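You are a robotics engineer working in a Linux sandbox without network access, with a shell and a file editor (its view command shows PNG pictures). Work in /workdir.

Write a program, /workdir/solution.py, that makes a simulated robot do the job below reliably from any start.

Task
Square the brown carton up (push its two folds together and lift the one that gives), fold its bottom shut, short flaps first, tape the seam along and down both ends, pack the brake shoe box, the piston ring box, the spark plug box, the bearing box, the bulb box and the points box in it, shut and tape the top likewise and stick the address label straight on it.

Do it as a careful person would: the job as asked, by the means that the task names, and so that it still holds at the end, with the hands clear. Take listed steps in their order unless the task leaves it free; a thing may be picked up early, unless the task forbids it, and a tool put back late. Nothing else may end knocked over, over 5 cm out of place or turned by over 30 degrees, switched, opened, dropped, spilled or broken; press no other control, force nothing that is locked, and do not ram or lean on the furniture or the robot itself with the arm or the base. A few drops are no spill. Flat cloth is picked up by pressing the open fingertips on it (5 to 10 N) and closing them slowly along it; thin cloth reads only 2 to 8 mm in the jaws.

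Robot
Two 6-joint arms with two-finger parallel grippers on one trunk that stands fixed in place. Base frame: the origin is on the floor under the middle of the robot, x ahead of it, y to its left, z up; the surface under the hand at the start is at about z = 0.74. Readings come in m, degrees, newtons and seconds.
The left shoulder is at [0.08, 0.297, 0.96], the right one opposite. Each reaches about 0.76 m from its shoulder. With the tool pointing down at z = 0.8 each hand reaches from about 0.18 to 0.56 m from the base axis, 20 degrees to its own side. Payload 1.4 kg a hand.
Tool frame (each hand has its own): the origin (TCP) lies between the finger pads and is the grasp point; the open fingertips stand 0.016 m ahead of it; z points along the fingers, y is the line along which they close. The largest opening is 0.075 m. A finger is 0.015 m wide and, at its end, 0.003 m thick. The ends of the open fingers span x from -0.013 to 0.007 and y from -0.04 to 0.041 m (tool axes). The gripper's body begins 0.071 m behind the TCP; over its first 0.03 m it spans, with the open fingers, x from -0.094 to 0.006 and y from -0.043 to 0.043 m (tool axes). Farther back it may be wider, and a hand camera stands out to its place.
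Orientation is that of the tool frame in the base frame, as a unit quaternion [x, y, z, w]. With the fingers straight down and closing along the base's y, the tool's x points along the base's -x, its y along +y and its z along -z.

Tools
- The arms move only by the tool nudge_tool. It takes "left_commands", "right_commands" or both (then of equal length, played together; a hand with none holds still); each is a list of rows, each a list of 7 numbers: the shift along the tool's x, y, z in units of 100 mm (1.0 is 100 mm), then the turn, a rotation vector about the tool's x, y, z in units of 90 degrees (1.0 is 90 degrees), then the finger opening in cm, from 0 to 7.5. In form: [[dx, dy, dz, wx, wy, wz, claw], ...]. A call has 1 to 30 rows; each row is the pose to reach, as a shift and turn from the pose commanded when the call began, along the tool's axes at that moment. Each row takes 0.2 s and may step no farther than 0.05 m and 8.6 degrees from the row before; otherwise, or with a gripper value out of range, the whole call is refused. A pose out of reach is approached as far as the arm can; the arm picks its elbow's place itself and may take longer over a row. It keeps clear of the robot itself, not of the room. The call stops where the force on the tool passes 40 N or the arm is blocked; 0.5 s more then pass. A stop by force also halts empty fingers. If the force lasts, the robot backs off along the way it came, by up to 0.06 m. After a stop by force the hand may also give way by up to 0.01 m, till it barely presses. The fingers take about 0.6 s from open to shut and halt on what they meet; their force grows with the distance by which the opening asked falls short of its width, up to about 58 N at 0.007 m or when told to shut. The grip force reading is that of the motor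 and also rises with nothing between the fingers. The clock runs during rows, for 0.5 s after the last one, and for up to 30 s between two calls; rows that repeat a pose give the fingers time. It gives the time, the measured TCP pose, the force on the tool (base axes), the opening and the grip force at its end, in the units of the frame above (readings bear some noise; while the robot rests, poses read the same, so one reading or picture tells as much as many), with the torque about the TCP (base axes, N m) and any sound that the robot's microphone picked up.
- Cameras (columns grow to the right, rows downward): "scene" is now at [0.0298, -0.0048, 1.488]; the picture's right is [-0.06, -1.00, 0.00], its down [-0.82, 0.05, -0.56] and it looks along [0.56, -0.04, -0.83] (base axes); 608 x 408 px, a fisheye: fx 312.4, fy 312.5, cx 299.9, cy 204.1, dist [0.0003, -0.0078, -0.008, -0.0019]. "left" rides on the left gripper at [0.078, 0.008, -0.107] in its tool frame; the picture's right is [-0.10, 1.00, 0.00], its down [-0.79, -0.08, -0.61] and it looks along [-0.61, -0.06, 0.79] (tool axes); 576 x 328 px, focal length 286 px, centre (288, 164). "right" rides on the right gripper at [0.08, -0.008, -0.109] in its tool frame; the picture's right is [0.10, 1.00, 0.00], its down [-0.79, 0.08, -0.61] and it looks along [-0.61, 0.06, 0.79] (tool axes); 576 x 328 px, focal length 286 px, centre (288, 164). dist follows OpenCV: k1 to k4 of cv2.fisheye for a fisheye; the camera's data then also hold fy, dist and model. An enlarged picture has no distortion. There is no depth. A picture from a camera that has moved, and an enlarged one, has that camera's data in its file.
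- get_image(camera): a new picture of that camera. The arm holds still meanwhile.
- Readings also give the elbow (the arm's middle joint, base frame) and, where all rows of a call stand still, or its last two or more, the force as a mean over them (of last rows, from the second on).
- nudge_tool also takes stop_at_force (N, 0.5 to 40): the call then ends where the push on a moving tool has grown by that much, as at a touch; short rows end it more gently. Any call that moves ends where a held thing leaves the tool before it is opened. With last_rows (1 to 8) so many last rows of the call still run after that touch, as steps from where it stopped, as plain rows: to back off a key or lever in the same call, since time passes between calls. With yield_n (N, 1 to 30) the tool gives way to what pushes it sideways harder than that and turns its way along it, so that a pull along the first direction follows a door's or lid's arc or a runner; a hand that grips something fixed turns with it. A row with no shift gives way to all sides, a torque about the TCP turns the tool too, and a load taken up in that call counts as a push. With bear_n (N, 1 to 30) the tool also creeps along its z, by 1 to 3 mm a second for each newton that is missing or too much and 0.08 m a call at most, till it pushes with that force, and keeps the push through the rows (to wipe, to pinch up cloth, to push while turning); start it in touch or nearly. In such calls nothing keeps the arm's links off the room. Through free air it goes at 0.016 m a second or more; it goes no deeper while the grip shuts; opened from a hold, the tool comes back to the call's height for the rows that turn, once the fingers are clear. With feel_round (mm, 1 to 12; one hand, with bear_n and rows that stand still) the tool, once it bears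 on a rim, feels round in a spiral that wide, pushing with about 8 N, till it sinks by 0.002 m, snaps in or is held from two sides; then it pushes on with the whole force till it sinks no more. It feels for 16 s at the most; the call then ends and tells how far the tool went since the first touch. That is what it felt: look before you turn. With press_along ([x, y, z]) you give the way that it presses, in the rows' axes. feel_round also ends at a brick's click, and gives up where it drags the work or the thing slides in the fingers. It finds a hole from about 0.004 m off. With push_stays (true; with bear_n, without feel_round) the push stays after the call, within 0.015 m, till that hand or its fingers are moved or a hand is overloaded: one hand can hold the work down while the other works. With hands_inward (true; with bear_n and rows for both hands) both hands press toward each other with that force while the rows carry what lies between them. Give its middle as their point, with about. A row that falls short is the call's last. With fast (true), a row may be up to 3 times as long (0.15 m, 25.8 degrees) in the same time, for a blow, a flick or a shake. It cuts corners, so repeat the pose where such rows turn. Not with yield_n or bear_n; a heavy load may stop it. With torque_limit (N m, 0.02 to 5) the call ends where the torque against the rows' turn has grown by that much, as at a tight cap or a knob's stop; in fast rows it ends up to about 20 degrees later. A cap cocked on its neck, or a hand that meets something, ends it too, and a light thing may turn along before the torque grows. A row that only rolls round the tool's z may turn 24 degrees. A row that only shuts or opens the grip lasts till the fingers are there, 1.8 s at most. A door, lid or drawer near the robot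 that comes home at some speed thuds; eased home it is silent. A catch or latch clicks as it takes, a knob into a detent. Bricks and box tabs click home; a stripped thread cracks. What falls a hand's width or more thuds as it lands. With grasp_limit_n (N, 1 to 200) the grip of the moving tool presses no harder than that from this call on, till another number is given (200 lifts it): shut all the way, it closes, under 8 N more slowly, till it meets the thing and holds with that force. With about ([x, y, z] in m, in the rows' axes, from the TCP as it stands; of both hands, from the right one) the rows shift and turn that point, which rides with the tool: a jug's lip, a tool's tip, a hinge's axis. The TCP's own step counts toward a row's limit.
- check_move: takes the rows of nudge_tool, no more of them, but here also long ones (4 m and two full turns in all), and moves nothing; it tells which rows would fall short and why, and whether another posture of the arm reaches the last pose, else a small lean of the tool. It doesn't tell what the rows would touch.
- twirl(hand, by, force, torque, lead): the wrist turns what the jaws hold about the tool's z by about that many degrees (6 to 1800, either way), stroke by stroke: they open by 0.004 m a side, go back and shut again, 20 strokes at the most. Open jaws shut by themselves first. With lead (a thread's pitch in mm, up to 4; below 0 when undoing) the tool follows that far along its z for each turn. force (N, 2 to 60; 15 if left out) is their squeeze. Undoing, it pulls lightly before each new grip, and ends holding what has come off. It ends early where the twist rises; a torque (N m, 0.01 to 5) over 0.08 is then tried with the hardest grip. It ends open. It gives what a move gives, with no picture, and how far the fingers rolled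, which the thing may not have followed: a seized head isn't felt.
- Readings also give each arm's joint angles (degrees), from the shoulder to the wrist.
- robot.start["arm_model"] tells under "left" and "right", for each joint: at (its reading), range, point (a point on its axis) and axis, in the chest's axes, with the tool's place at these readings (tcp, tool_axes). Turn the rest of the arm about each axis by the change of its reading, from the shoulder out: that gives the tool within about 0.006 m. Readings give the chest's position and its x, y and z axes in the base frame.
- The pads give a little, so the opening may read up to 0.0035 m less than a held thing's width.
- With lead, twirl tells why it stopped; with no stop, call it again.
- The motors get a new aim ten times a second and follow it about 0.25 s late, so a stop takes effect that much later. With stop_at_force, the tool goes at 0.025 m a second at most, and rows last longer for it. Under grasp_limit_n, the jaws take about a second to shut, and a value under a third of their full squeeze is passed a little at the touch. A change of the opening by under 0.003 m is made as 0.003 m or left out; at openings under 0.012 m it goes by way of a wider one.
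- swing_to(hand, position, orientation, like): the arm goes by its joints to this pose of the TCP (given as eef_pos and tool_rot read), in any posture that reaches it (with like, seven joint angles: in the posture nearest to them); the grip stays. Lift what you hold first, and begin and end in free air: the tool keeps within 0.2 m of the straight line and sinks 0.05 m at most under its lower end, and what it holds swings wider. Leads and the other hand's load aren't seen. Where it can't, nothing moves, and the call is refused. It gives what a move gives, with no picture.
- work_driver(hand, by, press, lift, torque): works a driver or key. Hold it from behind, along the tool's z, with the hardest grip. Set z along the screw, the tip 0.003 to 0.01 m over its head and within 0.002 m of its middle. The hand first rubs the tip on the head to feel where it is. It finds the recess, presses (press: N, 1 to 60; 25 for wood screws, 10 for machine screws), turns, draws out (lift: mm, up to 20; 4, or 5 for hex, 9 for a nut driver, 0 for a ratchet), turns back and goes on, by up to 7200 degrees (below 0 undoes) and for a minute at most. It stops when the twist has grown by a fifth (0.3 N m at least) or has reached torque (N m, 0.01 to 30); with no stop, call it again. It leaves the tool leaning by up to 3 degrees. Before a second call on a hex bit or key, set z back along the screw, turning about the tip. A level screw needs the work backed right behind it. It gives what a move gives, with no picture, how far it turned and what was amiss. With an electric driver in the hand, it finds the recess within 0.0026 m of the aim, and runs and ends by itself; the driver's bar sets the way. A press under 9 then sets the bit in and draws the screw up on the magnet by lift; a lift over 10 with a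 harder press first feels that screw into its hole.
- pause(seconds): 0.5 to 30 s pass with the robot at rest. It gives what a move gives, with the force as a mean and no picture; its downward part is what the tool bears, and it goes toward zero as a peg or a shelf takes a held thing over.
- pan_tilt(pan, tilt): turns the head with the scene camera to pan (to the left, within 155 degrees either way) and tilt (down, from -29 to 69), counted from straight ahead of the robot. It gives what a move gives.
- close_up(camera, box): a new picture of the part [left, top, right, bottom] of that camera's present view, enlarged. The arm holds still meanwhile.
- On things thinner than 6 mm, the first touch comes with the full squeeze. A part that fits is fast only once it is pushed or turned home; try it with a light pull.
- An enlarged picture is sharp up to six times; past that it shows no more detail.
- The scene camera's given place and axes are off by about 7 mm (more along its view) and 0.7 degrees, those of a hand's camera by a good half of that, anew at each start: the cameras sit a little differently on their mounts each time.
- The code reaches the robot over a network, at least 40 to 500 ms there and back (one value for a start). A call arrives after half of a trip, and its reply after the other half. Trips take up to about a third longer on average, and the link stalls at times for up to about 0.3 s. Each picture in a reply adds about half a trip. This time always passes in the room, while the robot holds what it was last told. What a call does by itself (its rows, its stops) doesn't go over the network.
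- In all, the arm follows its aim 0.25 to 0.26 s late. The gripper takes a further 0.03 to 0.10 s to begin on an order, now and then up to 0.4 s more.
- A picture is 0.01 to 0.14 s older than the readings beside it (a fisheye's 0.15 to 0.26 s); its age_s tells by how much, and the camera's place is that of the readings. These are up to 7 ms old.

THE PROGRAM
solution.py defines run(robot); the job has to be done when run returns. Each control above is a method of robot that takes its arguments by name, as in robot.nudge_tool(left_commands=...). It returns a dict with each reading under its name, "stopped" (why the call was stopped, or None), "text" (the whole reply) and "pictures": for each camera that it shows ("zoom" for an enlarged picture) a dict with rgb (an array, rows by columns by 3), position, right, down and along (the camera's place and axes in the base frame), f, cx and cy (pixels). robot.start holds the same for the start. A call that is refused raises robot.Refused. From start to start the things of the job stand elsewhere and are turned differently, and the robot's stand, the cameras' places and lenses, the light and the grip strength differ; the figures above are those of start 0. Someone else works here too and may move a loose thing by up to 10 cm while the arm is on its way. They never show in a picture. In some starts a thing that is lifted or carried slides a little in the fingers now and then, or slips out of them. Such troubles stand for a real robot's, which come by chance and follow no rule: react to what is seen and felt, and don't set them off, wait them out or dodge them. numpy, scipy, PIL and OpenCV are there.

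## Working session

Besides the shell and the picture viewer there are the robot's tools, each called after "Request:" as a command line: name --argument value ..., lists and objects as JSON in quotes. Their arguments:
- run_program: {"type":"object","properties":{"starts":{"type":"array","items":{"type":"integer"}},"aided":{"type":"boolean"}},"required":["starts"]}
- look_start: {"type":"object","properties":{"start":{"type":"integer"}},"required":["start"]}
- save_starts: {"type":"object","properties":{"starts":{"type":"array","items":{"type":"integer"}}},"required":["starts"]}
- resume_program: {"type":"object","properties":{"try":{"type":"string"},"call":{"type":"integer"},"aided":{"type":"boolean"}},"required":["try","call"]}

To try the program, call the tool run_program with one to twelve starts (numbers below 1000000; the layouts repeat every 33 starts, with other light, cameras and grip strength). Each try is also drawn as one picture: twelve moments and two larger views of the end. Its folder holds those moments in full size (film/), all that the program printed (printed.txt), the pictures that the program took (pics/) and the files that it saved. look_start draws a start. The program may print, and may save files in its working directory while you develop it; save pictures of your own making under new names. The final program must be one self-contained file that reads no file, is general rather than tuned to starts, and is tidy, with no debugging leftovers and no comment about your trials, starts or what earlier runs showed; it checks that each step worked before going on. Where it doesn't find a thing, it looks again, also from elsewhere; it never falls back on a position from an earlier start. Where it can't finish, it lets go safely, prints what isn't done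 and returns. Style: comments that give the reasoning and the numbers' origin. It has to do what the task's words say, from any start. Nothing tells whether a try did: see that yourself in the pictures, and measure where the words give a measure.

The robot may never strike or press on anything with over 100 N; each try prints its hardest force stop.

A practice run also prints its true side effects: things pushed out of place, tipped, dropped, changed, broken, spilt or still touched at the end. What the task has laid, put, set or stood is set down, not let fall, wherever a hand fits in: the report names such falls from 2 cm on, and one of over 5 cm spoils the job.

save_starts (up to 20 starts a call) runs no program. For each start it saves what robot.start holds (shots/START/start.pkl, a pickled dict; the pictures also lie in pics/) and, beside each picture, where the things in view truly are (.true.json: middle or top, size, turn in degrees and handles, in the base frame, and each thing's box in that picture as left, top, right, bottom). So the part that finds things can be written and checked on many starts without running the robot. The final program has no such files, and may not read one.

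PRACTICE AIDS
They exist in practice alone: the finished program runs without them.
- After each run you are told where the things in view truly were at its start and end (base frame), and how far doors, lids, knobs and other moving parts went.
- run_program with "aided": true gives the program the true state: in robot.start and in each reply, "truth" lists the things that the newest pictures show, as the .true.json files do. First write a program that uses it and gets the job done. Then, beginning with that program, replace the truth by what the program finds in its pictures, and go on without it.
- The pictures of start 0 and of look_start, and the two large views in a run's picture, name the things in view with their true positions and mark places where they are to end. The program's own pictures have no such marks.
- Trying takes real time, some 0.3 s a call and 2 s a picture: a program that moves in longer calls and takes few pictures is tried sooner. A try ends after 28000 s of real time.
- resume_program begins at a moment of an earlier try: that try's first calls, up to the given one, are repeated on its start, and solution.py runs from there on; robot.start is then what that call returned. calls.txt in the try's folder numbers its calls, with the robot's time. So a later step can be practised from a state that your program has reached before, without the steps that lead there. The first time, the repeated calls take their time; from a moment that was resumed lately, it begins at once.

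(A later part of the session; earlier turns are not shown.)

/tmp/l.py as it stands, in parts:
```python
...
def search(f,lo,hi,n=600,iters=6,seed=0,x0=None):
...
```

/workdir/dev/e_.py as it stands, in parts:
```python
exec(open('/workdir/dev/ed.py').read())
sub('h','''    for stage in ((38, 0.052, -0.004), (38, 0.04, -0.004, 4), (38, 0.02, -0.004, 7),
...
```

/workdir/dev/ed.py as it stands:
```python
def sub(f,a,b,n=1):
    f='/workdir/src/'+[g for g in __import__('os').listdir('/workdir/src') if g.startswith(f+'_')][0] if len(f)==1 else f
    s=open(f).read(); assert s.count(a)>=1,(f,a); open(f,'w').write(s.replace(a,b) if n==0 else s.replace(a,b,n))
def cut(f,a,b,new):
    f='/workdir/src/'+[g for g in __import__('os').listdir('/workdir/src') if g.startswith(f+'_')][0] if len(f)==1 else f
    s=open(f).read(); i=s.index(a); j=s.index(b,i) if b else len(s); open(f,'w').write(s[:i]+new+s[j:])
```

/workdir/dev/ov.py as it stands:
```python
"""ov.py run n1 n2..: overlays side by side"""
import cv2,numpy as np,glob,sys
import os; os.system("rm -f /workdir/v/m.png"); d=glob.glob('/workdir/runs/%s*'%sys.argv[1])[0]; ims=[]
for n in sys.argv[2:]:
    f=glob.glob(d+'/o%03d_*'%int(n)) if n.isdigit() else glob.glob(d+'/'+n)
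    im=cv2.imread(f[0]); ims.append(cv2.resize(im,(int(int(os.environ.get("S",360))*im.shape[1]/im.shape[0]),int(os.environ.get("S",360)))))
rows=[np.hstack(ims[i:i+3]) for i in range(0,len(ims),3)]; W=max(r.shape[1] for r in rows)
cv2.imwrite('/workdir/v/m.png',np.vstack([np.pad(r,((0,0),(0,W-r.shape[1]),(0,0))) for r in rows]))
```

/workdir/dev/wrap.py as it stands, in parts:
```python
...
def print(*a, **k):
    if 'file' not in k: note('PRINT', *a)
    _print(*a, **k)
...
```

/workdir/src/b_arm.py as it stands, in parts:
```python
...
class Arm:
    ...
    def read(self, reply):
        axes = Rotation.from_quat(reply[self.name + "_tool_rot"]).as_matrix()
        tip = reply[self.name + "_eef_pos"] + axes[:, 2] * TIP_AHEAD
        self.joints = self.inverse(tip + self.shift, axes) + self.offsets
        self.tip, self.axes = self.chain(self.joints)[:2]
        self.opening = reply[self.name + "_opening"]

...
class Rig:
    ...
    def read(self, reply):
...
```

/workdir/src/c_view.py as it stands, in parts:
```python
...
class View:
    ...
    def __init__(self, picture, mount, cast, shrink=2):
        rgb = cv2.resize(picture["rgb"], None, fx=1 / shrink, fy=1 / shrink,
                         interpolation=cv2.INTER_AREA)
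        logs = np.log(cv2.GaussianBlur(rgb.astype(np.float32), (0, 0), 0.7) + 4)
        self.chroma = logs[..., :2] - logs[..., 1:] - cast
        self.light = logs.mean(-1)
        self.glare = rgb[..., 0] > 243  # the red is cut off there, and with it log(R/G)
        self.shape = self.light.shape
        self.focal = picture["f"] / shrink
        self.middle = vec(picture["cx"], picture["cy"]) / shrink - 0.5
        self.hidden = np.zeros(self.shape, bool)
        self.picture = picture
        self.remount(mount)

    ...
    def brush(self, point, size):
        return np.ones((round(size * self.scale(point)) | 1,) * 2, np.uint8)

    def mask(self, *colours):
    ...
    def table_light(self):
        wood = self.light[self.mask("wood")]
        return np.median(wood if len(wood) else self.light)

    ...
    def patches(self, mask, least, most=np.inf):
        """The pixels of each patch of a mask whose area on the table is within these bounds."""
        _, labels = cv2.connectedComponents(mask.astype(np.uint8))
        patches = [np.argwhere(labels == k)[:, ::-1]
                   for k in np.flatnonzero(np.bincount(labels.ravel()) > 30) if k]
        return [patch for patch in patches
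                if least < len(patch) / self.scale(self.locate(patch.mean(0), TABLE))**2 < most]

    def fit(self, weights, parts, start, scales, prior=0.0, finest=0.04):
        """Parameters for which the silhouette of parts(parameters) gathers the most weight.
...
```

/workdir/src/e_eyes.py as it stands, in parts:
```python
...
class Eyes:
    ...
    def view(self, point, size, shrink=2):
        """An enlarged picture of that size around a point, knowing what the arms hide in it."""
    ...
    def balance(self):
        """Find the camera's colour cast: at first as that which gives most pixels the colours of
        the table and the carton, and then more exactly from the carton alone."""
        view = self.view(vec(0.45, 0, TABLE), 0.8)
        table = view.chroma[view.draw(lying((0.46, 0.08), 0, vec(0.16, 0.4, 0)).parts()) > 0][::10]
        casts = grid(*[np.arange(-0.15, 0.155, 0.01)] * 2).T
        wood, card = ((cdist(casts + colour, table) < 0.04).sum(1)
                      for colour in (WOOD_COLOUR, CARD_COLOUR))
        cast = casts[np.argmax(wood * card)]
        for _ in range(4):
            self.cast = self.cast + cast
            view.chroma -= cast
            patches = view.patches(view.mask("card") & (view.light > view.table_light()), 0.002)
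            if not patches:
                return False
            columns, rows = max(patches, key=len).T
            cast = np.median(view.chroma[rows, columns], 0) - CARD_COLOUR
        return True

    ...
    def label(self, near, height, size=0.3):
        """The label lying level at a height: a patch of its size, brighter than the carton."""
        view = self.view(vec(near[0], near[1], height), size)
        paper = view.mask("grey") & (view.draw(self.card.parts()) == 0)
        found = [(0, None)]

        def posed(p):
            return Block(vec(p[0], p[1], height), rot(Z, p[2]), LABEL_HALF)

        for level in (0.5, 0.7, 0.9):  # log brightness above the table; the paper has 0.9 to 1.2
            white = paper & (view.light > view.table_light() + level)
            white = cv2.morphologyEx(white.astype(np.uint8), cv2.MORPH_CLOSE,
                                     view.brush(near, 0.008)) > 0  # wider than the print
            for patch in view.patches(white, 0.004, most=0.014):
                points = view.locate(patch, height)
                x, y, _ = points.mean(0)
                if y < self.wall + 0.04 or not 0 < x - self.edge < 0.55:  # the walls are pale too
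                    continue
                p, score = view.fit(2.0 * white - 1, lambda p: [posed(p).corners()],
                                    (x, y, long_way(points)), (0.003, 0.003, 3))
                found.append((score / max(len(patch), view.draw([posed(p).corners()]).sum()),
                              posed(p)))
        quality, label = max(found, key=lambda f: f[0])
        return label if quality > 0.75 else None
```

```bash
cd /workdir/dev; cat > s_.py <<'E'
exec(open('/workdir/dev/ed.py').read())
sub('e',"np.arange(-0.15, 0.155, 0.01)","np.arange(-0.26, 0.265, 0.01)")
sub('e','''        paper = view.mask("grey") & (view.draw''','''        paper = (view.mask("grey") | view.white) & (view.draw''')
sub('c','''        self.shape = self.light.shape
''','''        self.white = (rgb.max(-1) > 243) & (rgb.min(-1) > 185)  # too bright to show its colour
        self.shape = self.light.shape
''')
sub('e','''            white = paper & (view.light > view.table_light() + level)
            white = cv2.morphologyEx(white.astype(np.uint8), cv2.MORPH_CLOSE,
                                     view.brush(near, 0.008)) > 0  # wider than the print
            for patch in view.patches(white, 0.004, most=0.014):''','''            bright = paper & (view.light > view.table_light() + level)
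            bright = cv2.morphologyEx(bright.astype(np.uint8), cv2.MORPH_CLOSE,
                                      view.brush(near, 0.008)) > 0  # wider than the print
            for patch in view.patches(bright, 0.004, most=0.014):''')
sub('e','view.fit(2.0 * white - 1,','view.fit(2.0 * bright - 1,')
E
python s_.py; cd ..; cat src/h_carton.py
```

```text
# ----------------------------------------------------------------------------------------- carton

def between(start, end, t):
    """A carton part of the way to the place of another."""
    return replace(start, centre=lerp(start.centre, end.centre, t),
                   yaw=start.yaw + t * (end.yaw - start.yaw))


def both(bench, goal, stages):
    """Paths for both arms, from goal(side, *stage) for each stage; side is 1 for the left."""
    return {arm: [goal(arm.side, *stage) for stage in stages] for arm in bench.arms}


def drag_flat(bench, target):
    """Slide the flat carton under the fingertips of both hands."""
    start = bench.carton
    tilt = np.interp(start.centre[0], (0.28, 0.38), (-6, 12))  # near by, the cameras need the room

    def goal(side, t, above, force=0):
        tube = between(start, target, t)
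        return Goal(tube.at(0, 0.115 * side - 0.075, TABLE + 0.009 + above),
                    tube.axes @ rot(Y, -tilt) @ rot(X, -20 * side) @ DOWN, 0, -force * Z)

    bench.approach({arm: goal(arm.side, 0, 0.05) for arm in bench.arms})
    bench.rig.move(both(bench, goal, [(0, 0), (0, 0, 3.5), (0.5, 0, 3.5), (1, 0, 3.5)]), step=0.01)
    for arm in bench.arms:
        arm.correct([X, Y], gain=1)  # the hands lag under the table's friction
    bench.rig.move(both(bench, goal, [(1, 0, 3.5)] * 3 + [(1, 0), (1, 0.06)]), step=0.015)
    bench.rest()
    bench.see_carton(between(start, target, 1), start)


def fold_hands(tube, angle, inward=0, down=0, gap=0.0, depth=None):
    """Both hands on the folds of a carton that has risen so far, pushing so.

    The left fingertips stand on the table at the left fold, rise off it once the wall is steep,
    and draw back as it leans out over them. The open right hand hooks the right fold: the outer
    pad lies against it, and the inner finger on the top wall. Or else the outer finger reaches
    only to a depth below the top.
    """
    away = np.interp(angle, (110, 135), (0, 1))
    height = np.interp(angle, (60, 80, 110, 135), (-0.003, 0.016, 0.016, 0.052))
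    foot = Goal(tube.at(0, LONG + gap + 0.1 * away, TABLE + height),
                tube.axes @ rot(Z, 20 * away) @ rot(X, -np.interp(angle, (45, 100), (42, 58))) @ DOWN,
                0, -inward * tube.axes[:, 1])
    lean = np.interp(angle, (40, 90), (15, 25))
    axes = tube.axes @ rot(Y, -np.interp(angle, (40, 120), (0, 18))) @ rot(X, lean) @ DOWN
    depth = WIDE * sin(lean) if depth is None else depth
    under = depth * min(sin(lean) / cos(lean), cos(angle) / sin(angle))
    outer = tube.at(0, under - gap - LONG - FOLD * cos(angle),
                    TABLE + 2 * CARD + FOLD * sin(angle) - depth)
    return foot, Goal(outer + WIDE / 2 * axes[:, 1], axes, WIDE, tube.axes @ vec(0, inward, -down))


def push_folds(bench, stages, shift=0, **options):
    """Take the hands through stages of fold_hands, shifting the carton on the way."""
    tube = bench.carton
    tubes = [replace(tube, centre=tube.centre + t * shift) for t in np.linspace(0, 1, len(stages))]
    paths = zip(*(fold_hands(tube, *stage) for tube, stage in zip(tubes, stages)))
    bench.rig.move(dict(zip(bench.arms, map(list, paths))), **options)
    bench.carton = tubes[-1]


def fold_span(bench):
    """From the right fold to the left one, as the hands feel it; the fingers give by 1 cm."""
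    right = bench.right
    return bench.left.tip - right.tip + WIDE / 2 * right.axes[:, 1] + 0.01 * Y


def pushing(torque, angles, depth=None):
    """Stages for push_folds that put a torque on the creases. The push is never aimed above the
    left fold, or the light carton would tip up."""
    downs = np.interp(angles, (10, 38, 55, 90, 110, 135), (2, 3.5, 4.5, 6, 6.5, 7))
    inwards = np.clip((torque / FOLD + downs * cos(angles)) / sin(angles), 0, 18 * torque)
    return [(*stage, 0, depth) for stage in zip(angles, inwards, downs)]


def start_fold(bench, height, force):
    """Open the flat carton to 38 degrees; False if it does not give. It is a straight strut that
    gives only to a push on the upper layer of the right fold, 9 to 12.5 mm above the table."""
    right = bench.right
    push_folds(bench, [(2, 0, 0, 0.018, 0.025)], step=0.005, hold=2)  # feel for the table
    depth = 0.025 - (right.tip[2] - right.aim.tip[2]) - height
    for _ in range(6):  # the hand's height changes as it moves in, so it is trimmed there
        push_folds(bench, [(2, 0, 0, 0.008, depth)], step=0.008, hold=1)
        push_folds(bench, [(2, 3, 0, -0.003, depth)], step=0.005, hold=2)
        flat = norm(fold_span(bench))
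        if flat < 2 * LONG + FOLD - 0.008:  # the finger has slid over the fold
            return False
        if right.correct([Z]) < 0.0012:
            break
    # A hard push locks it flat, so the fold is lifted first, and its weight opens it a little.
    # The push keeps to the line between the folds, which rises 0.4 times as steeply as the wall.
    stages = [(angle, push, push * 0.4 * sin(angle - 2), -0.002, depth)
              for angle, push in ((2, 5), (12, 6), (16, force), (25, force - 1), (38, 10))]
    push_folds(bench, stages, step=0.006, hold=1)
    if norm(fold_span(bench)) < flat - 0.01:  # by 2 cm if it has opened, 5 mm if it has only tipped
        return True
    push_folds(bench, stages[1::-1] + [(2, 3, 0, 0, depth)], step=0.01)
    return False


def raise_fold(bench, angle, depth):
    """Push the walls on to upright; gives the torque that it took, or None. The right hand is
    never aimed far ahead of the fold: if it lags, it presses down, and that stalls the carton."""
    torque = 0.65  # N m; more if the carton hangs back, less if it runs ahead
    for _ in range(12):
        aim = np.clip(angle + 14, 38, 95)
        push_folds(bench, pushing(torque, np.linspace(angle, aim, 3), depth), step=0.008, hold=1)
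        across = fold_span(bench) @ bench.carton.axes[:, 1] - 2 * LONG
        angle = np.degrees(np.arccos(np.clip(across / FOLD, -0.3, 0.9)))
        torque = np.clip(torque + 0.01 * (aim - angle), 0.35, 1)
        if angle > 85:
            return torque
    return None


def lift_fold(bench, height, force):
    """Push the two folds together and lift the right one, on until the carton leans over as far
    as its creases go. They spring back by about 45 degrees; the longer they are held, the less."""
    rig, right, tube = bench.rig, bench.right, bench.carton
    flat = tube.rise < 8
    outside = (2, 0, 0, 0.012, 0.002) if flat else (tube.rise, 0, 0, 0.012)
    bench.approach({arm: goal.moved(0.05 * Z)
                    for arm, goal in zip(bench.arms, fold_hands(tube, *outside))})
    push_folds(bench, [outside], step=0.012)
    gives = not flat or start_fold(bench, height, force)
    right.trim = np.zeros(3)
    # A fingertip that has pushed on the upper layer stays in the groove that opens along the fold.
    angle, depth = (38, CARD) if flat else (tube.rise, None)
    if torque := gives and raise_fold(bench, angle, depth):
        # Upright, it needs less room; so it is moved to where the right arm can follow it.
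        place = np.minimum(squaring_place(bench).centre, bench.spot + vec(1, 0.07, 0))
        push_folds(bench, pushing(torque, (95, 100, 105, 110), depth), place - tube.centre,
                   step=0.008, hold=1)
        for arm in bench.arms:  # only past upright does the push from above go the right way
            arm.correct([tube.axes[:, 1]], gain=1)
        push_folds(bench, pushing(0.55, (110, 110, 110, 118, 126, 135)), step=0.008)
        rig.pause(5 if tube.rise < 70 else 15)
        stages = ((135, 0), (120, 0.005), (100, 0.015), (75, 0.025), (75, 0.06))
        rig.move({right: [fold_hands(bench.carton, angle, gap=gap)[1].moved(gap * Z)
                          for angle, gap in stages]}, step=0.012)
        # Its foot slides out to the right while it leans over.
        bench.carton = replace(tube, centre=bench.carton.centre - 0.07 * Y, rise=88)
    else:
        rig.move({arm: Goal(arm.tip + 0.05 * Z, arm.aim.axes) for arm in bench.arms}, step=0.012)
    bench.rest()
    bench.see_carton(bench.carton, tube)


def square(bench):
    bench.see_carton()
    for height, force in ((0.0105, 13), (0.012, 15), (0.009, 15), (0.011, 18), (0.013, 18)):
        for _ in range(3):
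            if bench.carton.rise < 14 and shifted(bench.carton, squaring_place(bench), 0.015, 6):
                drag_flat(bench, squaring_place(bench))
        if bench.carton.rise < 84:
            lift_fold(bench, height, force)
    if bench.carton.rise < 84:
        raise Trouble("the carton is not square")


def pinches(bench, arm, start, end, wall, aside):
    """How easily, and with what tool axes, a hand can push on a wall all along the way."""
    towards, tilt, roll = grid(range(-60, 61, 15), range(35, 80, 10), range(-180, 180, 20))
    ease = np.full(len(tilt), np.inf)
    for t, gap in ((0, 0.007), (0.5, 0.007), (1, 0.007), (0, 0.03), (1, 0.03)):
        carton = between(start, end, t)
        point, normal = on_wall(carton, wall, aside)
        # The hand turns by half as much as the carton.
        axes = tilted(bearing(-normal) + towards + (0.5 - t) * (end.yaw - start.yaw) / 2, tilt, roll)
        things = bench.things(bench.carton) + carton.blocks()
        alive = ease > 0
        ease[alive] = np.minimum(ease[alive], bench.ease(arm, point + gap * normal, axes[alive],
                                                         things, 0))
        if t == 0:
            first = axes
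    # Fingers that point at the wall hold by their tips; their backs are slippery.
    merit = np.minimum(ease, 1.2) + 0.7 * cos(towards) * sin(tilt) - 0.0005 * abs(roll)
    return ease[merit.argmax()], first[merit.argmax()]


def on_wall(carton, wall, aside=0.0):
    """Where fingertips touch a wall, so far anticlockwise of its middle, and its outer normal."""
    normal = carton.axes @ SIDES[wall]
    height = TABLE + SHORT if isinstance(carton, Tube) else carton.top - 0.035
    point = carton.centre + normal * ((LONG if wall % 2 else SHORT) + 0.005) + height * Z
    return point + aside * np.cross(Z, normal), normal


def plan_stroke(bench, target, aside):
    """The next part of the way to a place that both hands can follow: where the carton gets to,
    and for each side the wall to push on and the tool axes to begin with."""
    start = bench.carton
    strokes = int(abs(target.yaw - start.yaw) / 40) + 1
    walls = (LEFT_SIDE, RIGHT_SIDE) if isinstance(start, Tube) else range(4)
    if abs(target.yaw - start.yaw) < 5:  # a heavy carton is better pushed than dragged by friction
        walls = sorted(walls, key=lambda w: -abs(on_wall(start, w)[1] @ (target.centre - start.centre)))
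    best, plan = 0.3, None
    for share, wall in product(np.array([1, 0.6, 0.3]) / strokes, walls):
        if on_wall(start, wall)[1][1] > 0 and best < 0.9:
            end, sides = between(start, target, share), {1: wall, -1: (wall + 2) % 4}
            found = {arm.side: pinches(bench, arm, start, end, sides[arm.side], aside)
                     for arm in bench.arms}
            if (ease := min(found[1][0], found[-1][0])) > best:
                best, plan = ease, (end, {side: (sides[side], found[side][1]) for side in sides})
    if not plan:
        raise Trouble("the carton stands where the hands can't take it")
    return plan


def slide_stroke(bench, target):
    """Move the carton towards a place, pinched between the fingertips of both hands."""
    rig, start = bench.rig, bench.carton
    # Packed, it takes 0.25 N m to turn, more than the fingertips' friction gives. So they then
    # push 5 cm off the walls' middles, as a couple.
    packed = 1 - len(bench.boxes()) / len(BOXES)
    couple = packed > 0.5 and abs(target.yaw - start.yaw) > 5
    aside = 0.05 * couple * np.sign(target.yaw - start.yaw)
    force = 2 if couple else 5 + 3 * packed
    end, hands = plan_stroke(bench, target, aside)

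    def goal(side, t, gap, force=0):
        wall, axes = hands[side]
        point, normal = on_wall(between(start, end, t), wall, aside)
        return Goal(point + gap * normal, rot(Z, t * (end.yaw - start.yaw) / 2) @ axes, 0,
                    -force * normal)

    bench.approach({arm: goal(arm.side, 0, 0.025) for arm in bench.arms})
    rig.move(both(bench, goal, [(0, 0)] + [(t, 0, force) for t in np.linspace(0, 1, 5)]),
             step=0.008, turn=2, hold=1)
    for arm in bench.arms:  # make up for the lag in the ways in which the carton gives
        normal = on_wall(end, hands[arm.side][0])[1]
        arm.correct([np.cross(Z, normal), Z] + [normal] * int(couple), gain=0.6)
    rig.move(both(bench, goal, [(1, 0, force)] * 3 + [(1, 0), (1, 0.03)]), step=0.012)
    bench.carton = end
    bench.rest()


def carry_by_flaps(bench, target):
    """Move the open carton by its two short flaps. The jaws set its shape as well as its place."""
    rig, start = bench.rig, bench.carton

    def pose(side, tilt, t, above, jaws=None):
        carton = between(start, target, t)
        axes = rot(Z, carton.yaw + (1 - t) * start.skew) @ rot(Y, -tilt) @ DOWN
        return Goal(carton.at(0, side * LONG, FLAP - 0.027 + above), axes, jaws)

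    def ease(arm, tilt):
        poses = [pose(arm.side, tilt, *stage) for stage in product((0, 0.5, 1), (0, 0.06))]
        return min(20, *(slack(arm.inverse(p.tip, p.axes)) for p in poses)) - 0.1 * abs(tilt)

    tilts = {arm.side: max(range(-20, 60, 5), key=lambda tilt: ease(arm, tilt)) for arm in bench.arms}

    def goal(side, *stage):
        return pose(side, tilts[side], *stage)

    bench.approach({arm: goal(arm.side, 0, 0.06, 0.06) for arm in bench.arms})
    rig.move(both(bench, goal, [(0, 0)]), step=0.012)
    rig.settle(*bench.arms, within=0.002)
    rig.grip(bench.arms, 30)
    rig.move(both(bench, goal, [(t, 0.012) for t in np.linspace(0, 1, 5)]), step=0.008, turn=2, hold=1)
    rig.settle(*bench.arms, within=0.003)
    rig.move(both(bench, goal, [(1, -0.004)]), step=0.005, hold=1)
    rig.release(bench.arms, 0.04)
    rig.move(both(bench, goal, [(1, 0.06)]), step=0.015)
    bench.carton = replace(target, skew=0)
    bench.rest()


def slide(bench, target):
    """Bring the carton to a place. Until a flap is folded in, only the friction in its creases
    keeps it square, and any push shears it; folding the flaps puts right up to 9 degrees."""
    for within in np.linspace(0.014, 0.028, 8):
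        carton = bench.see_carton()
        limp = isinstance(carton, Carton) and carton.inverted and carton.flaps[1::2].max() < 40
        if not shifted(carton, target, max(within, 0.016), 5) and not (limp and abs(carton.skew) > 6):
            return
        turn = wrap(target.yaw - carton.yaw, 180)
        (carry_by_flaps if limp else slide_stroke)(bench, replace(target, yaw=carton.yaw + turn))
    raise Trouble("the carton does not go to its place")


def middle(carton):
    """The point halfway between the middles of the two short walls."""
    if isinstance(carton, Tube):
        return carton.at(0, -SHORT * cos(carton.rise), TABLE + SHORT + CARD / 2)
    return carton.at(0, 0, -WALL / 2)


def check_turned(bench, result):
    start, bench.carton = bench.carton, result
    bench.rest()
    if type(bench.see_carton(result, start)) is not type(result):
        raise Trouble("the carton has not turned over")


def tip_up(bench, result):
    """Stand the open carton on its far end. Pinched, it would fold up; so one hand takes it by the
    uppermost flap. The fingers can't get there level: they hook the flap, tip the carton on its
    far edge until the flap lies in line with them, and only then shut and lift it."""
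    rig, start, dip = bench.rig, bench.see_carton(), 35
    half = vec(WALL / 2 + FLAP, 0, SHORT + CARD / 2)

    def goal(arm, swing, along, angle, lift=0.0, jaws=None):
        tipped, t = min(angle, dip), max(0, (angle - dip) / (90 - dip))
        axes = rot(Z, lerp(start.yaw, result.yaw, t)) @ rot(Y, angle)
        on_edge = middle(start) * FLAT + start.axes[:, 0] * (half @ (1 - cos(tipped), 0, sin(tipped)))
        centre = lerp(on_edge, result.centre, t) + Z * (TABLE + lift + half @ (sin(angle), 0, cos(angle)))
        hand = rot(Y, dip - tipped) @ rot(Z, -arm.side * swing) @ frame(X, arm.side * Z)
        return Goal(centre + axes @ vec(0.03 - half[0], along, SHORT), axes @ hand, jaws)

    def ease(hold):
        path = [goal(*hold, angle, 0.02 * (angle > 0)) for angle in (0, dip, 55, 72, 90)]
        tips, axes = vec(*(pose.tip for pose in path)), vec(*(pose.axes for pose in path))
        sides = [Block(start.at(0, side * LONG, TABLE + SHORT), start.axes, half) for side in (-1, 1)]
        return min(slack(hold[0].inverse(tips, axes)).min() / 8,
                   bench.ease(hold[0], tips[:1], axes[:1], sides, 0.04)[0])

    hold = max(product(bench.arms, range(30, 61, 5), (-0.04, -0.02, 0, 0.02)), key=ease)
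    arm, hooked = hold[0], goal(*hold, 0, jaws=0.04)
    bench.approach({arm: hooked.moved(0.02 * Z - 0.05 * X)})
    for _ in range(2):
        rig.move({arm: hooked}, step=0.008, hold=1)
        arm.correct()
    rig.move({arm: [goal(*hold, t * dip, jaws=lerp(0.04, 0.014, t)) for t in np.linspace(0, 1, 6)]},
             step=0.008, hold=1)
    arm.correct()
    rig.grip([arm], 30)
    rig.move({arm: [goal(*hold, angle, 0.02) for angle in np.linspace(dip, 90, 7)]},
             step=0.008, turn=3.5, hold=1)
    rig.settle(arm)
    rig.move({arm: goal(*hold, 90, 0.002)}, step=0.005, hold=1)
    rig.release([arm], 0.03)
    rig.move({arm: goal(*hold, 90, 0.07)}, step=0.012)
    check_turned(bench, result)


def tumble(bench, result):
    """Lift the carton, once its bottom is taped, between the fingertips of both hands, turn it a
    quarter turn away from the robot and set it down. The hands turn by only 55 degrees. They hold
    it 3 cm before its middle, so its weight turns it on; and they set it on its edge, 4 cm short
    of its place, and roll it over that."""
    rig, start = bench.rig, bench.see_carton()
    heights = vec(middle(start)[2], middle(result)[2]) - TABLE

    def goal(side, t, gap, force=0, lift=0.0):
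        carried, rolled = min(t / 0.6, 1), max(0, (t - 0.6) / 0.4)
        axes = rot(Z, lerp(start.yaw, result.yaw, carried))
        height = TABLE + lift + heights @ vec(cos(90 * t), sin(90 * t))  # of its lowest edge: lift
        centre = lerp(middle(start), middle(result) - 0.04 * (1 - rolled) * X, carried)
        tip = centre * FLAT + height * Z + axes @ rot(Y, 90 * t) @ vec(-0.03, side * (LONG + gap), 0.002)
        hand = rot(Y, 55 * carried - 45) @ rot(X, -48 * side) @ DOWN @ rot(Z, -20 * side)
        return Goal(tip, axes @ hand, 0, axes @ vec(0, -side * force, force / 10))

    bench.approach({arm: goal(arm.side, 0, 0.03) for arm in bench.arms})
    rig.move(both(bench, goal, [(0, 0.012)]), step=0.008)
    rig.settle(*bench.arms, within=0.002)
    rig.move(both(bench, goal, [(0, 0.003), (0, 0.003, 4.5)]), step=0.008, hold=2)
    stages = [(t, 0.003, 4.5, np.interp(t, (0.5, 0.7), (0.02, 0))) for t in np.linspace(0, 1, 11)]
    rig.move(both(bench, goal, stages[:5]), step=0.008, turn=3.5)
    rig.pause(2)  # until it has stopped swinging
    rig.move(both(bench, goal, stages[5:]), step=0.008, turn=3.5, hold=1)
    for arm in bench.arms:
        arm.correct([X, Z])
    rig.move(both(bench, goal, [(1, 0.003, 4.5, -0.004)]), step=0.006, hold=2)
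    rig.move(both(bench, goal, [(1, 0.003), (1, 0.045, 0, 0.01)]), step=0.012)
    check_turned(bench, result)


def stand_on_top(bench):
    """From lying to standing on the edges of its top flaps."""
    if isinstance(bench.see_carton(), Tube):
        square(bench)
        place = replace(bench.carton, centre=bench.spot + vec(0.015, 0.01, 0), yaw=0)
        if shifted(bench.carton, place, 0.14, 20) or abs(bench.carton.centre - place.centre)[0] > 0.05:
            slide(bench, place)
            square(bench)
        tip_up(bench, Carton(bench.spot, SHORT_FLAPS_YAW, inverted=True))


def lay_down(bench):
    carton = bench.see_carton()
    if isinstance(carton, Carton):
        slide(bench, replace(carton, centre=bench.spot + 0.02 * X, yaw=0))
        tumble(bench, Tube(bench.spot + 0.02 * X, 0, 90, taped=True))


def stand_upright(bench):
    if isinstance(bench.see_carton(), Tube):
        place = replace(bench.carton, centre=bench.spot + 0.02 * X, yaw=0)
        if shifted(bench.carton, place, 0.08, 15) or abs(bench.carton.centre - place.centre)[0] > 0.03:
            slide(bench, place)
        place = packing_place(bench)  # the edge that it rolls on has to come down on the table
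        tumble(bench, replace(place, centre=np.maximum(place.centre, (bench.eyes.edge + 0.09) * X)))


# ------------------------------------------------------------------------------------------ flaps

# Each hand has to come at its flap from outside; these yaws of the carton leave both the reach.
SHORT_FLAPS_YAW, LONG_FLAPS_YAW = 10, 66


def on_flap(carton, side, angle, radius, axes, force=0):
    """Shut fingers on the outer face of a flap, that far from its hinge, pressing on it."""
    hinge, flap = carton.flap(side, angle)
    return Goal(hinge + flap @ vec(CARD, 0, radius), axes, 0, -force * flap[:, 0])


def fold_short_flaps(bench):
    """Both at once, so that the pushes cancel. Held at 154 degrees, they spring back to level."""
    slide(bench, replace(bench.carton, centre=bench.spot, yaw=SHORT_FLAPS_YAW))
    rig, carton = bench.rig, bench.carton

    def goal(side, angle, force=0, opened=True, away=0.0):
        flap, radius = LEFT_SIDE if side > 0 else RIGHT_SIDE, 0.058
        if carton.flaps[flap] > 70:  # this one is down already, so the hand backs up its wall
            angle, radius, opened, force = 0, -0.02, False, force * max(0, cos(angle))
        # If the fingers slid along the flaps, the carton would fold up between them. So the jaws
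        # straddle the flap's edge at first, and the outer finger pushes with its rubber pad. Once
        # the edge is below them (any sooner, it would wedge between the pads) they shut, come
        # upright and dip between the long flaps.
        jaws = np.interp(angle, (55, 72, 88, 108), (0.048, 0.043, 0.036, 0)) * opened
        lean = np.interp(angle, (0, 60, 100, 150), (45, 36, 20, 2))
        tilt = np.interp(angle, (0, 100), (10, 8) if side > 0 else (20, 14))
        axes = carton.axes @ rot(Y, -tilt) @ rot(X, -side * lean) @ DOWN
        return on_flap(carton, flap, angle, radius, axes, force).moved(
            carton.axes @ vec(-0.018, side * away, 0.7 * away) - side * jaws / 2 * axes[:, 1], jaws=jaws)

    def outside(side, gap, above):
        return goal(side, 0).moved(carton.axes @ vec(0, side * gap, above))

    bench.approach({arm: outside(arm.side, 0.024, 0.026) for arm in bench.arms})
    rig.move(both(bench, outside, [(0.012, 0)]), step=0.012)
    rig.settle(*bench.arms, within=0.003)
    rig.move(both(bench, outside, [(0.005, 0)]))
    for angle in np.linspace(5, 154, 10):  # a call for each, so that the jaws don't get ahead
        rig.move(both(bench, goal, [(angle, 5)]), step=0.008)
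        if any(norm(arm.tip - arm.aim.tip) > 0.028 or arm.opening > arm.aim.jaws + 0.004
               for arm in bench.arms):  # the hands lag by up to 0.015 while the flaps give
            rig.release(bench.arms, 0.045)
            rig.move({arm: Goal(arm.tip + 0.07 * Z, arm.axes) for arm in bench.arms}, step=0.01)
            break
    else:
        rig.pause(4)
        rig.move(both(bench, goal, [(angle, 0, False) for angle in np.linspace(150, 45, 6)]
                      + [(45, 0, False, 0.06)]))
    bench.rest()
    down = bench.eyes.short_flaps_down(bench.see_carton(replace(carton, flaps=vec(0, 90, 0, 90))))
    bench.carton.flaps[1::2] = np.where(down, 90, 45)
    if not down.all():
        raise Trouble("a short flap has not stayed down")


def break_long_flaps(bench):
    """Start the stiff creases of the long flaps with open jaws: one finger bears on the wall at
    the hinge while the other levers the flap over. The two hands push against each other."""
    rig, carton = bench.rig, bench.carton

    def goal(side, angle, out, above, force=0):
        normal = carton.axes[:, 0] * side
        across = Z * cos(angle) - normal * sin(angle)  # from the lower finger to the upper one
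        pointing = -Z * sin(angle) - normal * cos(angle)
        # The hands come in askew, and the left one upside down, to stay within their joints.
        swing, roll = (34, -5) if side > 0 else (15, 1)
        across = rot(pointing, roll) @ across
        lower = carton.at(side * (SHORT + 0.003 + out), 0, above)
        return Goal(lower + 0.039 * across, frame(rot(across, swing) @ pointing, -side * across),
                    WIDE, -force * normal)

    bench.approach({arm: goal(arm.side, 38, 0.075, 0) for arm in bench.arms})
    # They are aimed ever lower, or the upper fingers would ride up over the flaps' edges.
    for stage in ((38, 0.052, -0.006), (38, 0.04, -0.009, 4), (38, 0.02, -0.017, 7),
                  (38, 0, -0.015, 10), (52, 0, -0.025, 7), (62, 0, -0.022, 6)):
        rig.move(both(bench, goal, [stage]), step=0.008, turn=3)
        for arm in bench.arms:
            arm.correct([Z])
    rig.pause(2.5)
    rig.move(both(bench, goal, [(52, 0, -0.015), (40, 0.01, 0), (38, 0.075, 0.02)]), step=0.015, turn=4)
    bench.carton = replace(carton, flaps=vec(35, 90, 35, 90))


def press_long_flaps(bench):
    """Press both long flaps level for a while; they then rest about half shut."""
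    rig, carton = bench.rig, bench.carton

    def goal(side, angle, force=0, away=0):
        first, last = ((-76, 52, -117), (-75, 49, -92)) if side > 0 else ((83, 44, 124), (86, 47, 86))
        axes = rot(Z, carton.yaw - LONG_FLAPS_YAW) @ tilted(*lerp(first, last, angle / 90))
        pose = on_flap(carton, FAR_SIDE if side > 0 else NEAR_SIDE, angle, 0.05, axes, force)
        return pose.moved(away * (side * carton.axes[:, 0] + 0.4 * Z))

    bench.approach({arm: goal(arm.side, 15, 0, 0.03) for arm in bench.arms})
    rig.move(both(bench, goal, [(a, np.interp(a, (20, 50, 90), (0, 4, 7)))
                                for a in np.linspace(20, 90, 7)]), step=0.012)
    rig.pause(3.5)
    rig.move(both(bench, goal, [(80,), (60,), (40,), (40, 0, 0.07)]))
    bench.carton = replace(carton, flaps=vec(45, 90, 45, 90))


def fold_long_flaps(bench):
    slide(bench, replace(bench.carton, centre=bench.spot, yaw=LONG_FLAPS_YAW))
    if bench.carton.flaps[::2].min() < 22:
        break_long_flaps(bench)
        bench.rest()
        if bench.see_carton().flaps[::2].min() < 15:
            raise Trouble("a long flap has not given way")
    press_long_flaps(bench)
    bench.rest()
    # The open hand that is to hold them down spans flaps that are shut by 32 degrees or more.
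    if bench.see_carton().flaps[::2].min() < 35:
        raise Trouble("a long flap has sprung back")
```

```bash
cd /workdir; grep -a "=====\|PRINT" runs/125_start67/log.txt | tail -12 | cut -c1-150
```

```text
236  431.5 ===== 5 folding the long bottom flaps real 396
277  521.8 ===== 6 taping the bottom real 472
392  731.6 ===== 7 laying the carton down real 729
436  821.5 PRINT the carton is not to be seen; trying again
440  826.3 ===== 7 laying the carton down real 819
452  833.8 PRINT the carton is not to be seen; trying again
456  838.6 ===== 7 laying the carton down real 836
468  846.1 PRINT the carton is not to be seen; trying again
472  850.9 ===== 7 laying the carton down real 855
484  858.3 PRINT the carton is not to be seen; trying again
488  863.2 ===== 7 laying the carton down real 872
500  870.6 PRINT Stopped: the carton is not to be seen. Not done: laying the carton down, standing it upright, packing the boxes, folding the short to
```

```bash
cd /workdir; C=200 dev/m 125_start67 412 437 | cut -c1-200; ls runs/125_start67/o4[1-3]*; python dev/ov.py 125_start67 'o41[5-9]*' 'o42*' 'o43*'
```

```text
412 l [.405 .17 .869] e[1 0 0] r [.397 -.115 .869] e[1 -1 0] 
413 carton Carton [.43 .027 -1.5 -2.812 90. 90. 90. 90.] T[.431 .03 .866] y-2 t90
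414 l [.401 .15 .868] e[-3 -1 0] r [.393 -.094 .867] e[-4 2 -1] 
415 l [.401 .15 .868] e[-3 -1 0] r [.393 -.095 .867] e[-3 1 -2] 
416 l [.401 .151 .868] e[-2 0 -1] r [.397 -.095 .868] e[0 1 0] 
417 l [.403 .151 .868] e[0 0 -1] r [.397 -.095 .868] e[0 1 0] 
418 l [.402 .142 .868] e[-1 0 0] F5 r [.397 -.086 .871] e[0 1 2] F5 
419 l [.379 .134 .935] e[-2 -9 7] r3 F5 r [.378 -.077 .937] e[-2 8 9] r3 F5 
421 l [.429 .132 .859] e[-3 -13 10] F5 r [.428 -.072 .86] e[-4 12 11] r3 F5 
422 l [.432 .132 .847] e[0 -13 3] r3 F5 r [.431 -.073 .848] e[-1 12 3] r3 F5 
423 l [.436 .184 .854] e[4 -3 -4] r [.434 -.125 .85] e[2 2 -8] 
426 carton None T[.359 .047 .896] y3 t166
430 carton None T[.359 .047 .896] y3 t166
434 carton None T[.359 .047 .896] y3 t166
436 PRINT the carton is not to be seen; trying again
437 l [.484 .408 1.136] e[0 -1 -1] r [.499 -.297 1.127] e[0 1 0] 
runs/125_start67/o410_carton.jpg
runs/125_start67/o413_carton.jpg
runs/125_start67/o426_carton.jpg
runs/125_start67/o430_carton.jpg
runs/125_start67/o434_carton.jpgTraceback (most recent call last):
  File "/workdir/dev/ov.py", line 6, in <module>
    im=cv2.imread(f[0]); ims.append(cv2.resize(im,(int(int(os.environ.get("S",360))*im.shape[1]/im.shape[0]),int(os.environ.get("S",360)))))
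                  ~^^^
IndexError: list index out of range
```

View /workdir/v/m.png

```text
The path /workdir/v/m.png does not exist. Please provide a valid path.
```

```bash
cd /workdir; S=480 python dev/ov.py 125_start67 413 426; for s in 57 62 65 66 68 69 70; do n=$(grep -a "===== 8" runs/125_start$s/log.txt | head -1 | awk '{print $1}'); echo "-- $s"; C=200 dev/m 125_start$s $((n-10)) $n | cut -c1-130 | grep -v "=====" | tail -7; done
```

```text
-- 57
452 l [.405 .148 .869] e[0 0 0] r [.423 -.098 .868] e[1 0 0] 
453 l [.404 .14 .868] e[-2 1 0] F5 r [.42 -.089 .87] e[-1 1 1] F5 
454 l [.383 .143 .925] e[1 0 -3] F5 r [.384 -.087 .924] e[-3 -1 -3] F5 
456 l [.433 .146 .852] e[1 1 4] F5 r [.426 -.083 .851] e[-6 2 3] F5 
457 l [.434 .146 .847] e[2 1 3] F5 r [.43 -.083 .845] e[-2 2 1] F5 
458 l [.434 .185 .858] e[2 -2 -1] r [.431 -.124 .854] e[-1 3 -5] 
460 carton Tube [.419 .016 -2.5 96.] T[.499 .028 .895] y-3 t180
-- 62
499 l [.399 .153 .866] e[-1 -1 -2] r [.411 -.093 .867] e[-1 0 -1] 
500 l [0.4 .145 .869] e[-2 0 0] F5 r [.411 -.085 .869] e[-2 -1 1] F5 
501 l [.38 .144 .925] e[0 0 -2] F5 r [.383 -.086 .926] e[-1 -2 -2] F5 
503 l [.431 .145 .852] e[-1 0 4] F5 r [.429 -.085 .852] e[-3 -1 4] F5 
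504 l [.431 .145 .846] e[-1 0 2] F5 r [.432 -.085 .847] e[0 -1 3] F5 
505 l [.436 .184 .858] e[4 -3 -1] r [.433 -.126 .855] e[1 0 -3] 
507 carton Tube [.421 .034 -1. 90.] T[.499 .033 .895] y-1 t180
-- 65
430 l [.402 .152 .867] e[-1 0 -1] r [.414 -.095 .868] e[0 0 -1] 
431 l [.403 .144 .868] e[-1 1 -1] F5 r [.412 -.086 .869] e[-2 0 1] F5 
432 l [.38 .146 .922] e[-1 1 -6] F5 r [.387 -.085 .926] e[2 0 -2] F5 
434 l [.43 .145 .85] e[-2 1 1] F5 r [.432 -.085 .853] e[0 0 4] F5 
435 l [.431 .145 .848] e[-1 0 4] F5 r [.432 -.085 .846] e[0 0 2] F5 
436 l [.433 .183 .859] e[1 -4 1] r [.433 -.125 .853] e[1 2 -6] 
438 carton Tube [.424 .014 -.75 97.] T[.503 .03 .895] y-1 t180
-- 66
446 l [.402 .148 .869] e[0 -1 0] r [.42 -.096 .868] e[-2 1 -1] 
447 l [.403 .141 .869] e[0 1 1] F5 r [.421 -.088 .868] e[-1 0 -1] F5 
448 l [.377 .142 .923] e[-4 -1 -5] F5 r [.385 -.088 .921] e[-2 -2 -7] F5 
450 l [.427 .145 .85] e[-5 1 1] F5 r [.428 -.085 .849] e[-4 -1 0] F5 
451 l [.43 .145 .845] e[-2 1 1] F5 r [.431 -.085 .845] e[-1 -1 0] F5 
452 l [.433 .183 .857] e[1 -4 -2] r [.431 -.124 .853] e[-1 2 -6] 
454 carton Tube [.419 .013 -0.5 97.] T[.501 .032 .895] y0 t180
-- 68
432 l [.443 .15 .867] e[-1 -1 -1] r [.435 -.095 .869] e[0 1 0] 
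433 l [.444 .142 .869] e[1 -1 1] F5 r [.436 -.086 .871] e[1 1 3] F5 
434 l [.418 .142 .926] e[-2 -1 -2] F5 r [.42 -.086 .926] e[4 -1 -2] F5 
436 l [.467 .142 .851] e[-2 -2 3] F5 r [.473 -.084 .855] e[4 1 6] F5 
437 l [.467 .142 .845] e[-2 -2 1] F5 r [.473 -.084 .85] e[4 1 6] F5 
438 l [.47 .183 .858] e[1 -3 -1] r [.466 -.125 .848] e[-3 2 -11] 
440 carton Tube [.458 .031 1.75 90.] T[.538 .033 .895] y1 t180
-- 69
420 l [.402 .148 .87] e[-1 -1 1] r [.422 -.096 .869] e[-2 1 1] 
421 l [.402 .139 .868] e[-2 0 0] F5 r [.421 -.088 .869] e[-1 0 1] F5 
422 l [.375 .132 .932] e[-6 -11 4] r3 F5 r [.382 -.074 .932] e[-6 11 4] r3 F5 
424 l [.425 .129 .858] e[-7 -16 9] r3 F5 r [.423 -.07 .856] e[-9 15 8] r4 F5 
425 l [.43 .128 .848] e[-2 -16 3] r3 F5 r [.432 -.069 .851] e[0 16 6] r4 F5 
426 l [.435 .183 .851] e[3 -4 -8] r [.434 -.123 .849] e[2 4 -10] 
428 carton Tube [.349 .045 6.5 90.] T[.428 .052 .895] y6 t180
-- 70
425 l [.444 .149 .868] e[-1 -1 -1] r [.445 -.097 .868] e[1 0 0] 
426 l [.443 .142 .869] e[-1 1 0] F5 r [.442 -.088 .87] e[-1 0 1] F5 
427 l [.421 .144 .926] e[0 0 -1] F5 r [.42 -.087 .924] e[-1 -1 -3] F5 
429 l [.472 .145 .851] e[1 1 3] F5 r [.471 -.084 .852] e[0 0 3] F5 
430 l [.473 .146 .849] e[2 1 4] F5 r [.471 -.085 .85] e[0 0 6] F5 
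431 l [.473 .185 .858] e[2 -2 0] r [.471 -.126 .856] e[0 0 -3] 
433 carton Tube [.463 .011 -1.25 98.] T[.542 .031 .895] y-2 t180
```

View /workdir/v/m.png

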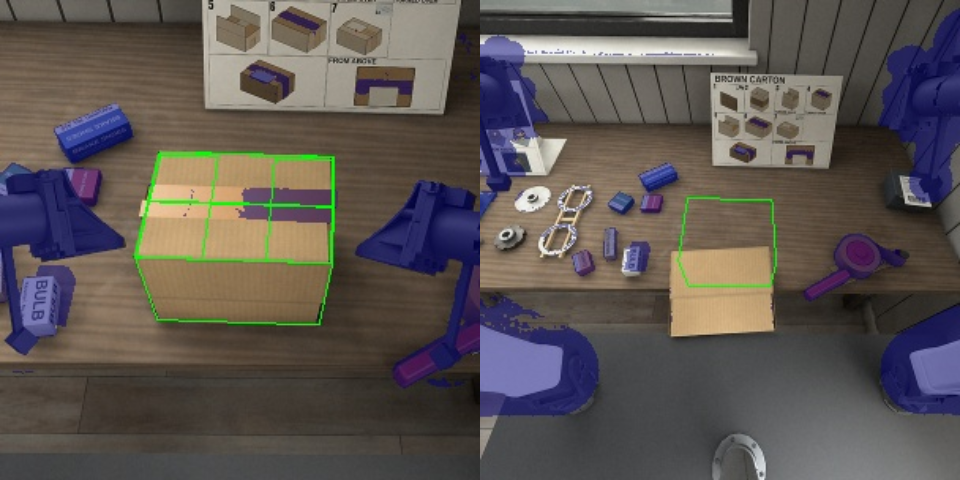

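```bash
cd /workdir; grep -a -A14 "> tumble" runs/125_start69/log.txt | head -18 | cut -c1-260; cat > dev/s_.py <<'E'
import glob,re,os
for d in sorted(glob.glob('/workdir/runs/1[012]*')):
    if not os.path.exists(d+'/log.txt'): continue
    L=open(d+'/log.txt',errors='ignore').read().split('\n')
    out=[]
    for i,l in enumerate(L):
        if '> tumble' in l:
            seg=[x for x in L[i:i+30] if 'F5' in x or 'F4' in x][:3]
            out.append(seg)
    if out: print(os.path.basename(d),len(out)); 
    if 'start69' in d: print(out[0])
E
python dev/s_.py | tail -5 | cut -c1-600; cat dev/m
```

```text
414  793.7 > tumble
415  793.7 carton Carton [ 0.443  0.028  4.75  -2.812 90.    90.    90.    90.   ] T[0.446 0.032 0.866] y5 t90 bbf=90 fbf=90 lbf=92 rbf=90 rw=87
417  800.2      l [0.402 0.167 0.869] e[1 0 1] r1 o0.0 r [ 0.427 -0.116  0.87 ] e[ 2 -1  1] r1 o0.0 | T[0.446 0.032 0.866] y5 t90 bbf=90 fbf=90 lbf=92 rbf=90 rw=87
418  801.3      l [0.402 0.166 0.87 ] e[1 0 1] r1 o0.0 r [ 0.424 -0.115  0.868] e[0 0 0] r1 o0.0 | T[0.446 0.032 0.866] y5 t90 bbf=90 fbf=90 lbf=92 rbf=90 rw=87
419  801.3 carton Carton [ 0.443  0.028  4.75  -2.812 90.    90.    90.    90.   ] T[0.446 0.032 0.866] y5 t90 bbf=90 fbf=90 lbf=92 rbf=90 rw=87
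420  803.1      l [0.402 0.148 0.87 ] e[-1 -1  1] r1 o0.0 r [ 0.422 -0.096  0.869] e[-2  1  1] r1 o0.0 | T[0.446 0.032 0.866] y5 t90 bbf=90 fbf=90 lbf=92 rbf=90 rw=87
421  805.0      l [0.402 0.139 0.868] e[-2  0  0] r0 F5 o0.0 r [ 0.421 -0.088  0.869] e[-1  0  1] r1 F5 o0.0 | T[0.446 0.029 0.867] y5 t90 bbf=90 fbf=90 lbf=92 rbf=90 rw=87
422  808.7      l [0.375 0.132 0.932] e[ -6 -11   4] r3 F5 o0.0 r [ 0.382 -0.074  0.932] e[-6 11  4] r3 F5 o0.0 | T[0.417 0.04  0.895] y4 t180 bbf=90 fbf=90 lbf=91 rbf=90 rw=87
424  816.0      l [0.425 0.129 0.858] e[ -7 -16   9] r3 F5 o0.0 r [ 0.423 -0.07   0.856] e[-9 15  8] r4 F5 o0.0 | T[0.428 0.052 0.895] y6 t180 bbf=90 fbf=90 lbf=91 rbf=90 rw=87
425  817.2      l [0.43  0.128 0.848] e[ -2 -16   3] r3 F5 o0.0 r [ 0.432 -0.069  0.851] e[ 0 16  6] r4 F5 o0.0 | T[0.428 0.052 0.895] y6 t180 bbf=90 fbf=90 lbf=91 rbf=90 rw=87
426  819.1      l [0.435 0.183 0.851] e[ 3 -4 -8] r0 o0.0 r [ 0.434 -0.123  0.849] e[  2   4 -10] r1 o0.0 | T[0.428 0.052 0.895] y6 t180 bbf=90 fbf=90 lbf=91 rbf=90 rw=87
428  823.7 carton Tube [ 0.349  0.045  6.5   90.   ] T[0.428 0.052 0.895] y6 t180 bbf=90 fbf=90 lbf=91 rbf=90 rw=87
428  823.7 ===== 8 standing it upright real 799
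429  823.7 carton Tube [ 0.35   0.044  6.5   90.5  ] T[0.428 0.052 0.895] y6 t180 bbf=90 fbf=90 lbf=91 rbf=90 rw=87
430  823.7 carton Tube [ 0.35   0.043  6.75  90.5  ] T[0.428 0.052 0.895] y6 t180 bbf=90 fbf=90 lbf=91 rbf=90 rw=87
--
440  847.4 > tumble
441  847.4 carton Tube [ 0.43   0.033  0.5   91.   ] T[0.508 0.035 0.895] y0 t180 bbf=90 fbf=90 lbf=91 rbf=90 rw=87
125_start70 2
125_start71 2
125_start72 2
125_start73 2
125_start76 2
#!/bin/sh
# m RUN FROM TO: very compact log
/workdir/dev/l "$@" | grep -v TRUE | sed -E 's/ +/ /g; s/^ ?([0-9]+) [0-9.]+ /\1 /; s/0\.([0-9]{2,3})/.\1/g; s/ o7[45]\.[0-9]//g; s/ r[0-2] / /g' | cut -c1-${C:-130}
```

```bash
cd /workdir; cat > dev/tb.py <<'E'
"""tumbles: y error of the hands after the first phase, true tilt there"""
import glob,re,os,sys
for d in sorted(sum((glob.glob(f'/workdir/runs/{a}*') for a in sys.argv[1:]),[])):
    if not os.path.exists(d+'/log.txt'): continue
    L=open(d+'/log.txt',errors='ignore').read().split('\n')
    out=[]
    for i,l in enumerate(L):
        if '> tumble' in l:
            seg=[x for x in L[i:i+22] if re.search(r' F\d',x)][:3]
            if len(seg)<3: continue
            es=[[int(v) for v in e.split()] for e in re.findall(r'e\[([^\]]*)\]',seg[1])]
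            es2=[[int(v) for v in e.split()] for e in re.findall(r'e\[([^\]]*)\]',seg[2])]
            t=re.search(r'T\[([^\]]*)\] y(-?\d+) t(\d+)',seg[1])
            out.append(f"{es[1][1]-es[0][1]:3d}/{es2[1][1]-es2[0][1]:3d} z{t.group(1).split()[2][1:]} t{t.group(3)}" if t else '?')
    if out: print(os.path.basename(d).replace('start',''),' | '.join(out))
E
python dev/tb.py 11 12 | paste - - | cut -c1-140
```

```text
112_33  -2/ -2 z.907 t175 |  -2/ -1 z.796 t90	112_36  -1/ -1 z.903 t176 |  -1/ -2 z.793 t86
112_47  -2/ -2 z.905 t176 |  -2/ -3 z.794 t84	112_52  -4/ -4 z.905 t179 |  -4/ -3 z.792 t82
117_33  -1/ -1 z.906 t176 |   0/  0 z.797 t89	117_37  -1/ -2 z.908 t175 |  -2/ -2 z.795 t88
117_41   0/  0 z.908 t174 |   1/  2 z.795 t87	117_42  -1/ -1 z.908 t175 |  -1/ -1 z.796 t87
117_44   2/  2 z.906 t174 |   2/  3 z.793 t87	117_48  -3/ -3 z.907 t175 |  -3/ -2 z.798 t87
117_52  -1/ -1 z.907 t174 |   0/  0 z.774 t40	119_52  -1/ -1 z.779 t44
120_52  -1/  0 z.789 t59	121_41  -1/  1 z.963 t169 |  -1/  1 z.866 t113
121_42  -1/  0 z.963 t174 |  -2/ -1 z.871 t116	121_44   0/  1 z.965 t179 |  -1/  2 z.862 t111
121_47  -1/ -1 z.959 t169 |  -1/  0 z.856 t108	121_48  -2/ -2 z.963 t161 |  -2/ -2 z.87 t116
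121_49   0/  2 z.953 t166 |   1/  2 z.851 t109	121_51  -1/ -1 z.96 t174 |   0/  0 z.816 t82
121_52  -2/ -1 z.963 t178 |  -2/  0 z.795 t64	121_53   0/  1 z.964 t176 |  -1/  1 z.856 t108
122_46  19/ 29 z.895 t180	122_53   0/  0 z.964 t174 |  -1/  1 z.87 t116
122_54  -3/ -2 z.957 t161 |  -4/ -2 z.835 t95	122_55  -2/  0 z.949 t170 |  -2/ -1 z.848 t103
122_57  -1/  2 z.954 t171 |   0/  1 z.861 t111	122_58  -1/ -2 z.964 t171 |  -2/ -1 z.874 t119
122_59   1/  2 z.96 t165 |   1/  3 z.847 t107	122_60   2/  2 z.965 t170 |   2/  3 z.847 t104
122_61  -2/ -1 z.959 t165 |  -2/  0 z.84 t100	122_63  -1/ -2 z.967 t167 |  -1/  0 z.825 t86
122_64  17/ 44 z.895 t180 |   2/  3 z.878 t121	124_46   0/  3 z.849 t105
125_57  -1/  1 z.951 t169 |  -1/  1 z.857 t106	125_62  -2/ -1 z.959 t162 |   0/  0 z.829 t89
125_65  -1/ -1 z.962 t176 |  -2/  1 z.846 t103	125_66  -1/ -2 z.963 t178 |  -2/ -1 z.863 t112
125_67  17/ 25 z.896 t166	125_68   0/  3 z.965 t174 |   1/  3 z.828 t92
125_69  22/ 31 z.895 t180 |   0/  1 z.871 t119	125_70  -1/ -1 z.962 t166 |  -2/ -1 z.861 t110
125_71   0/  1 z.963 t171 |  -1/  1 z.834 t94	125_72   0/  1 z.961 t176 |   0/  2 z.833 t91
125_73  -1/  1 z.965 t178 |   0/  1 z.856 t108	125_76  -3/ -1 z.963 t176 |  -2/ -1 z.806 t75
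```

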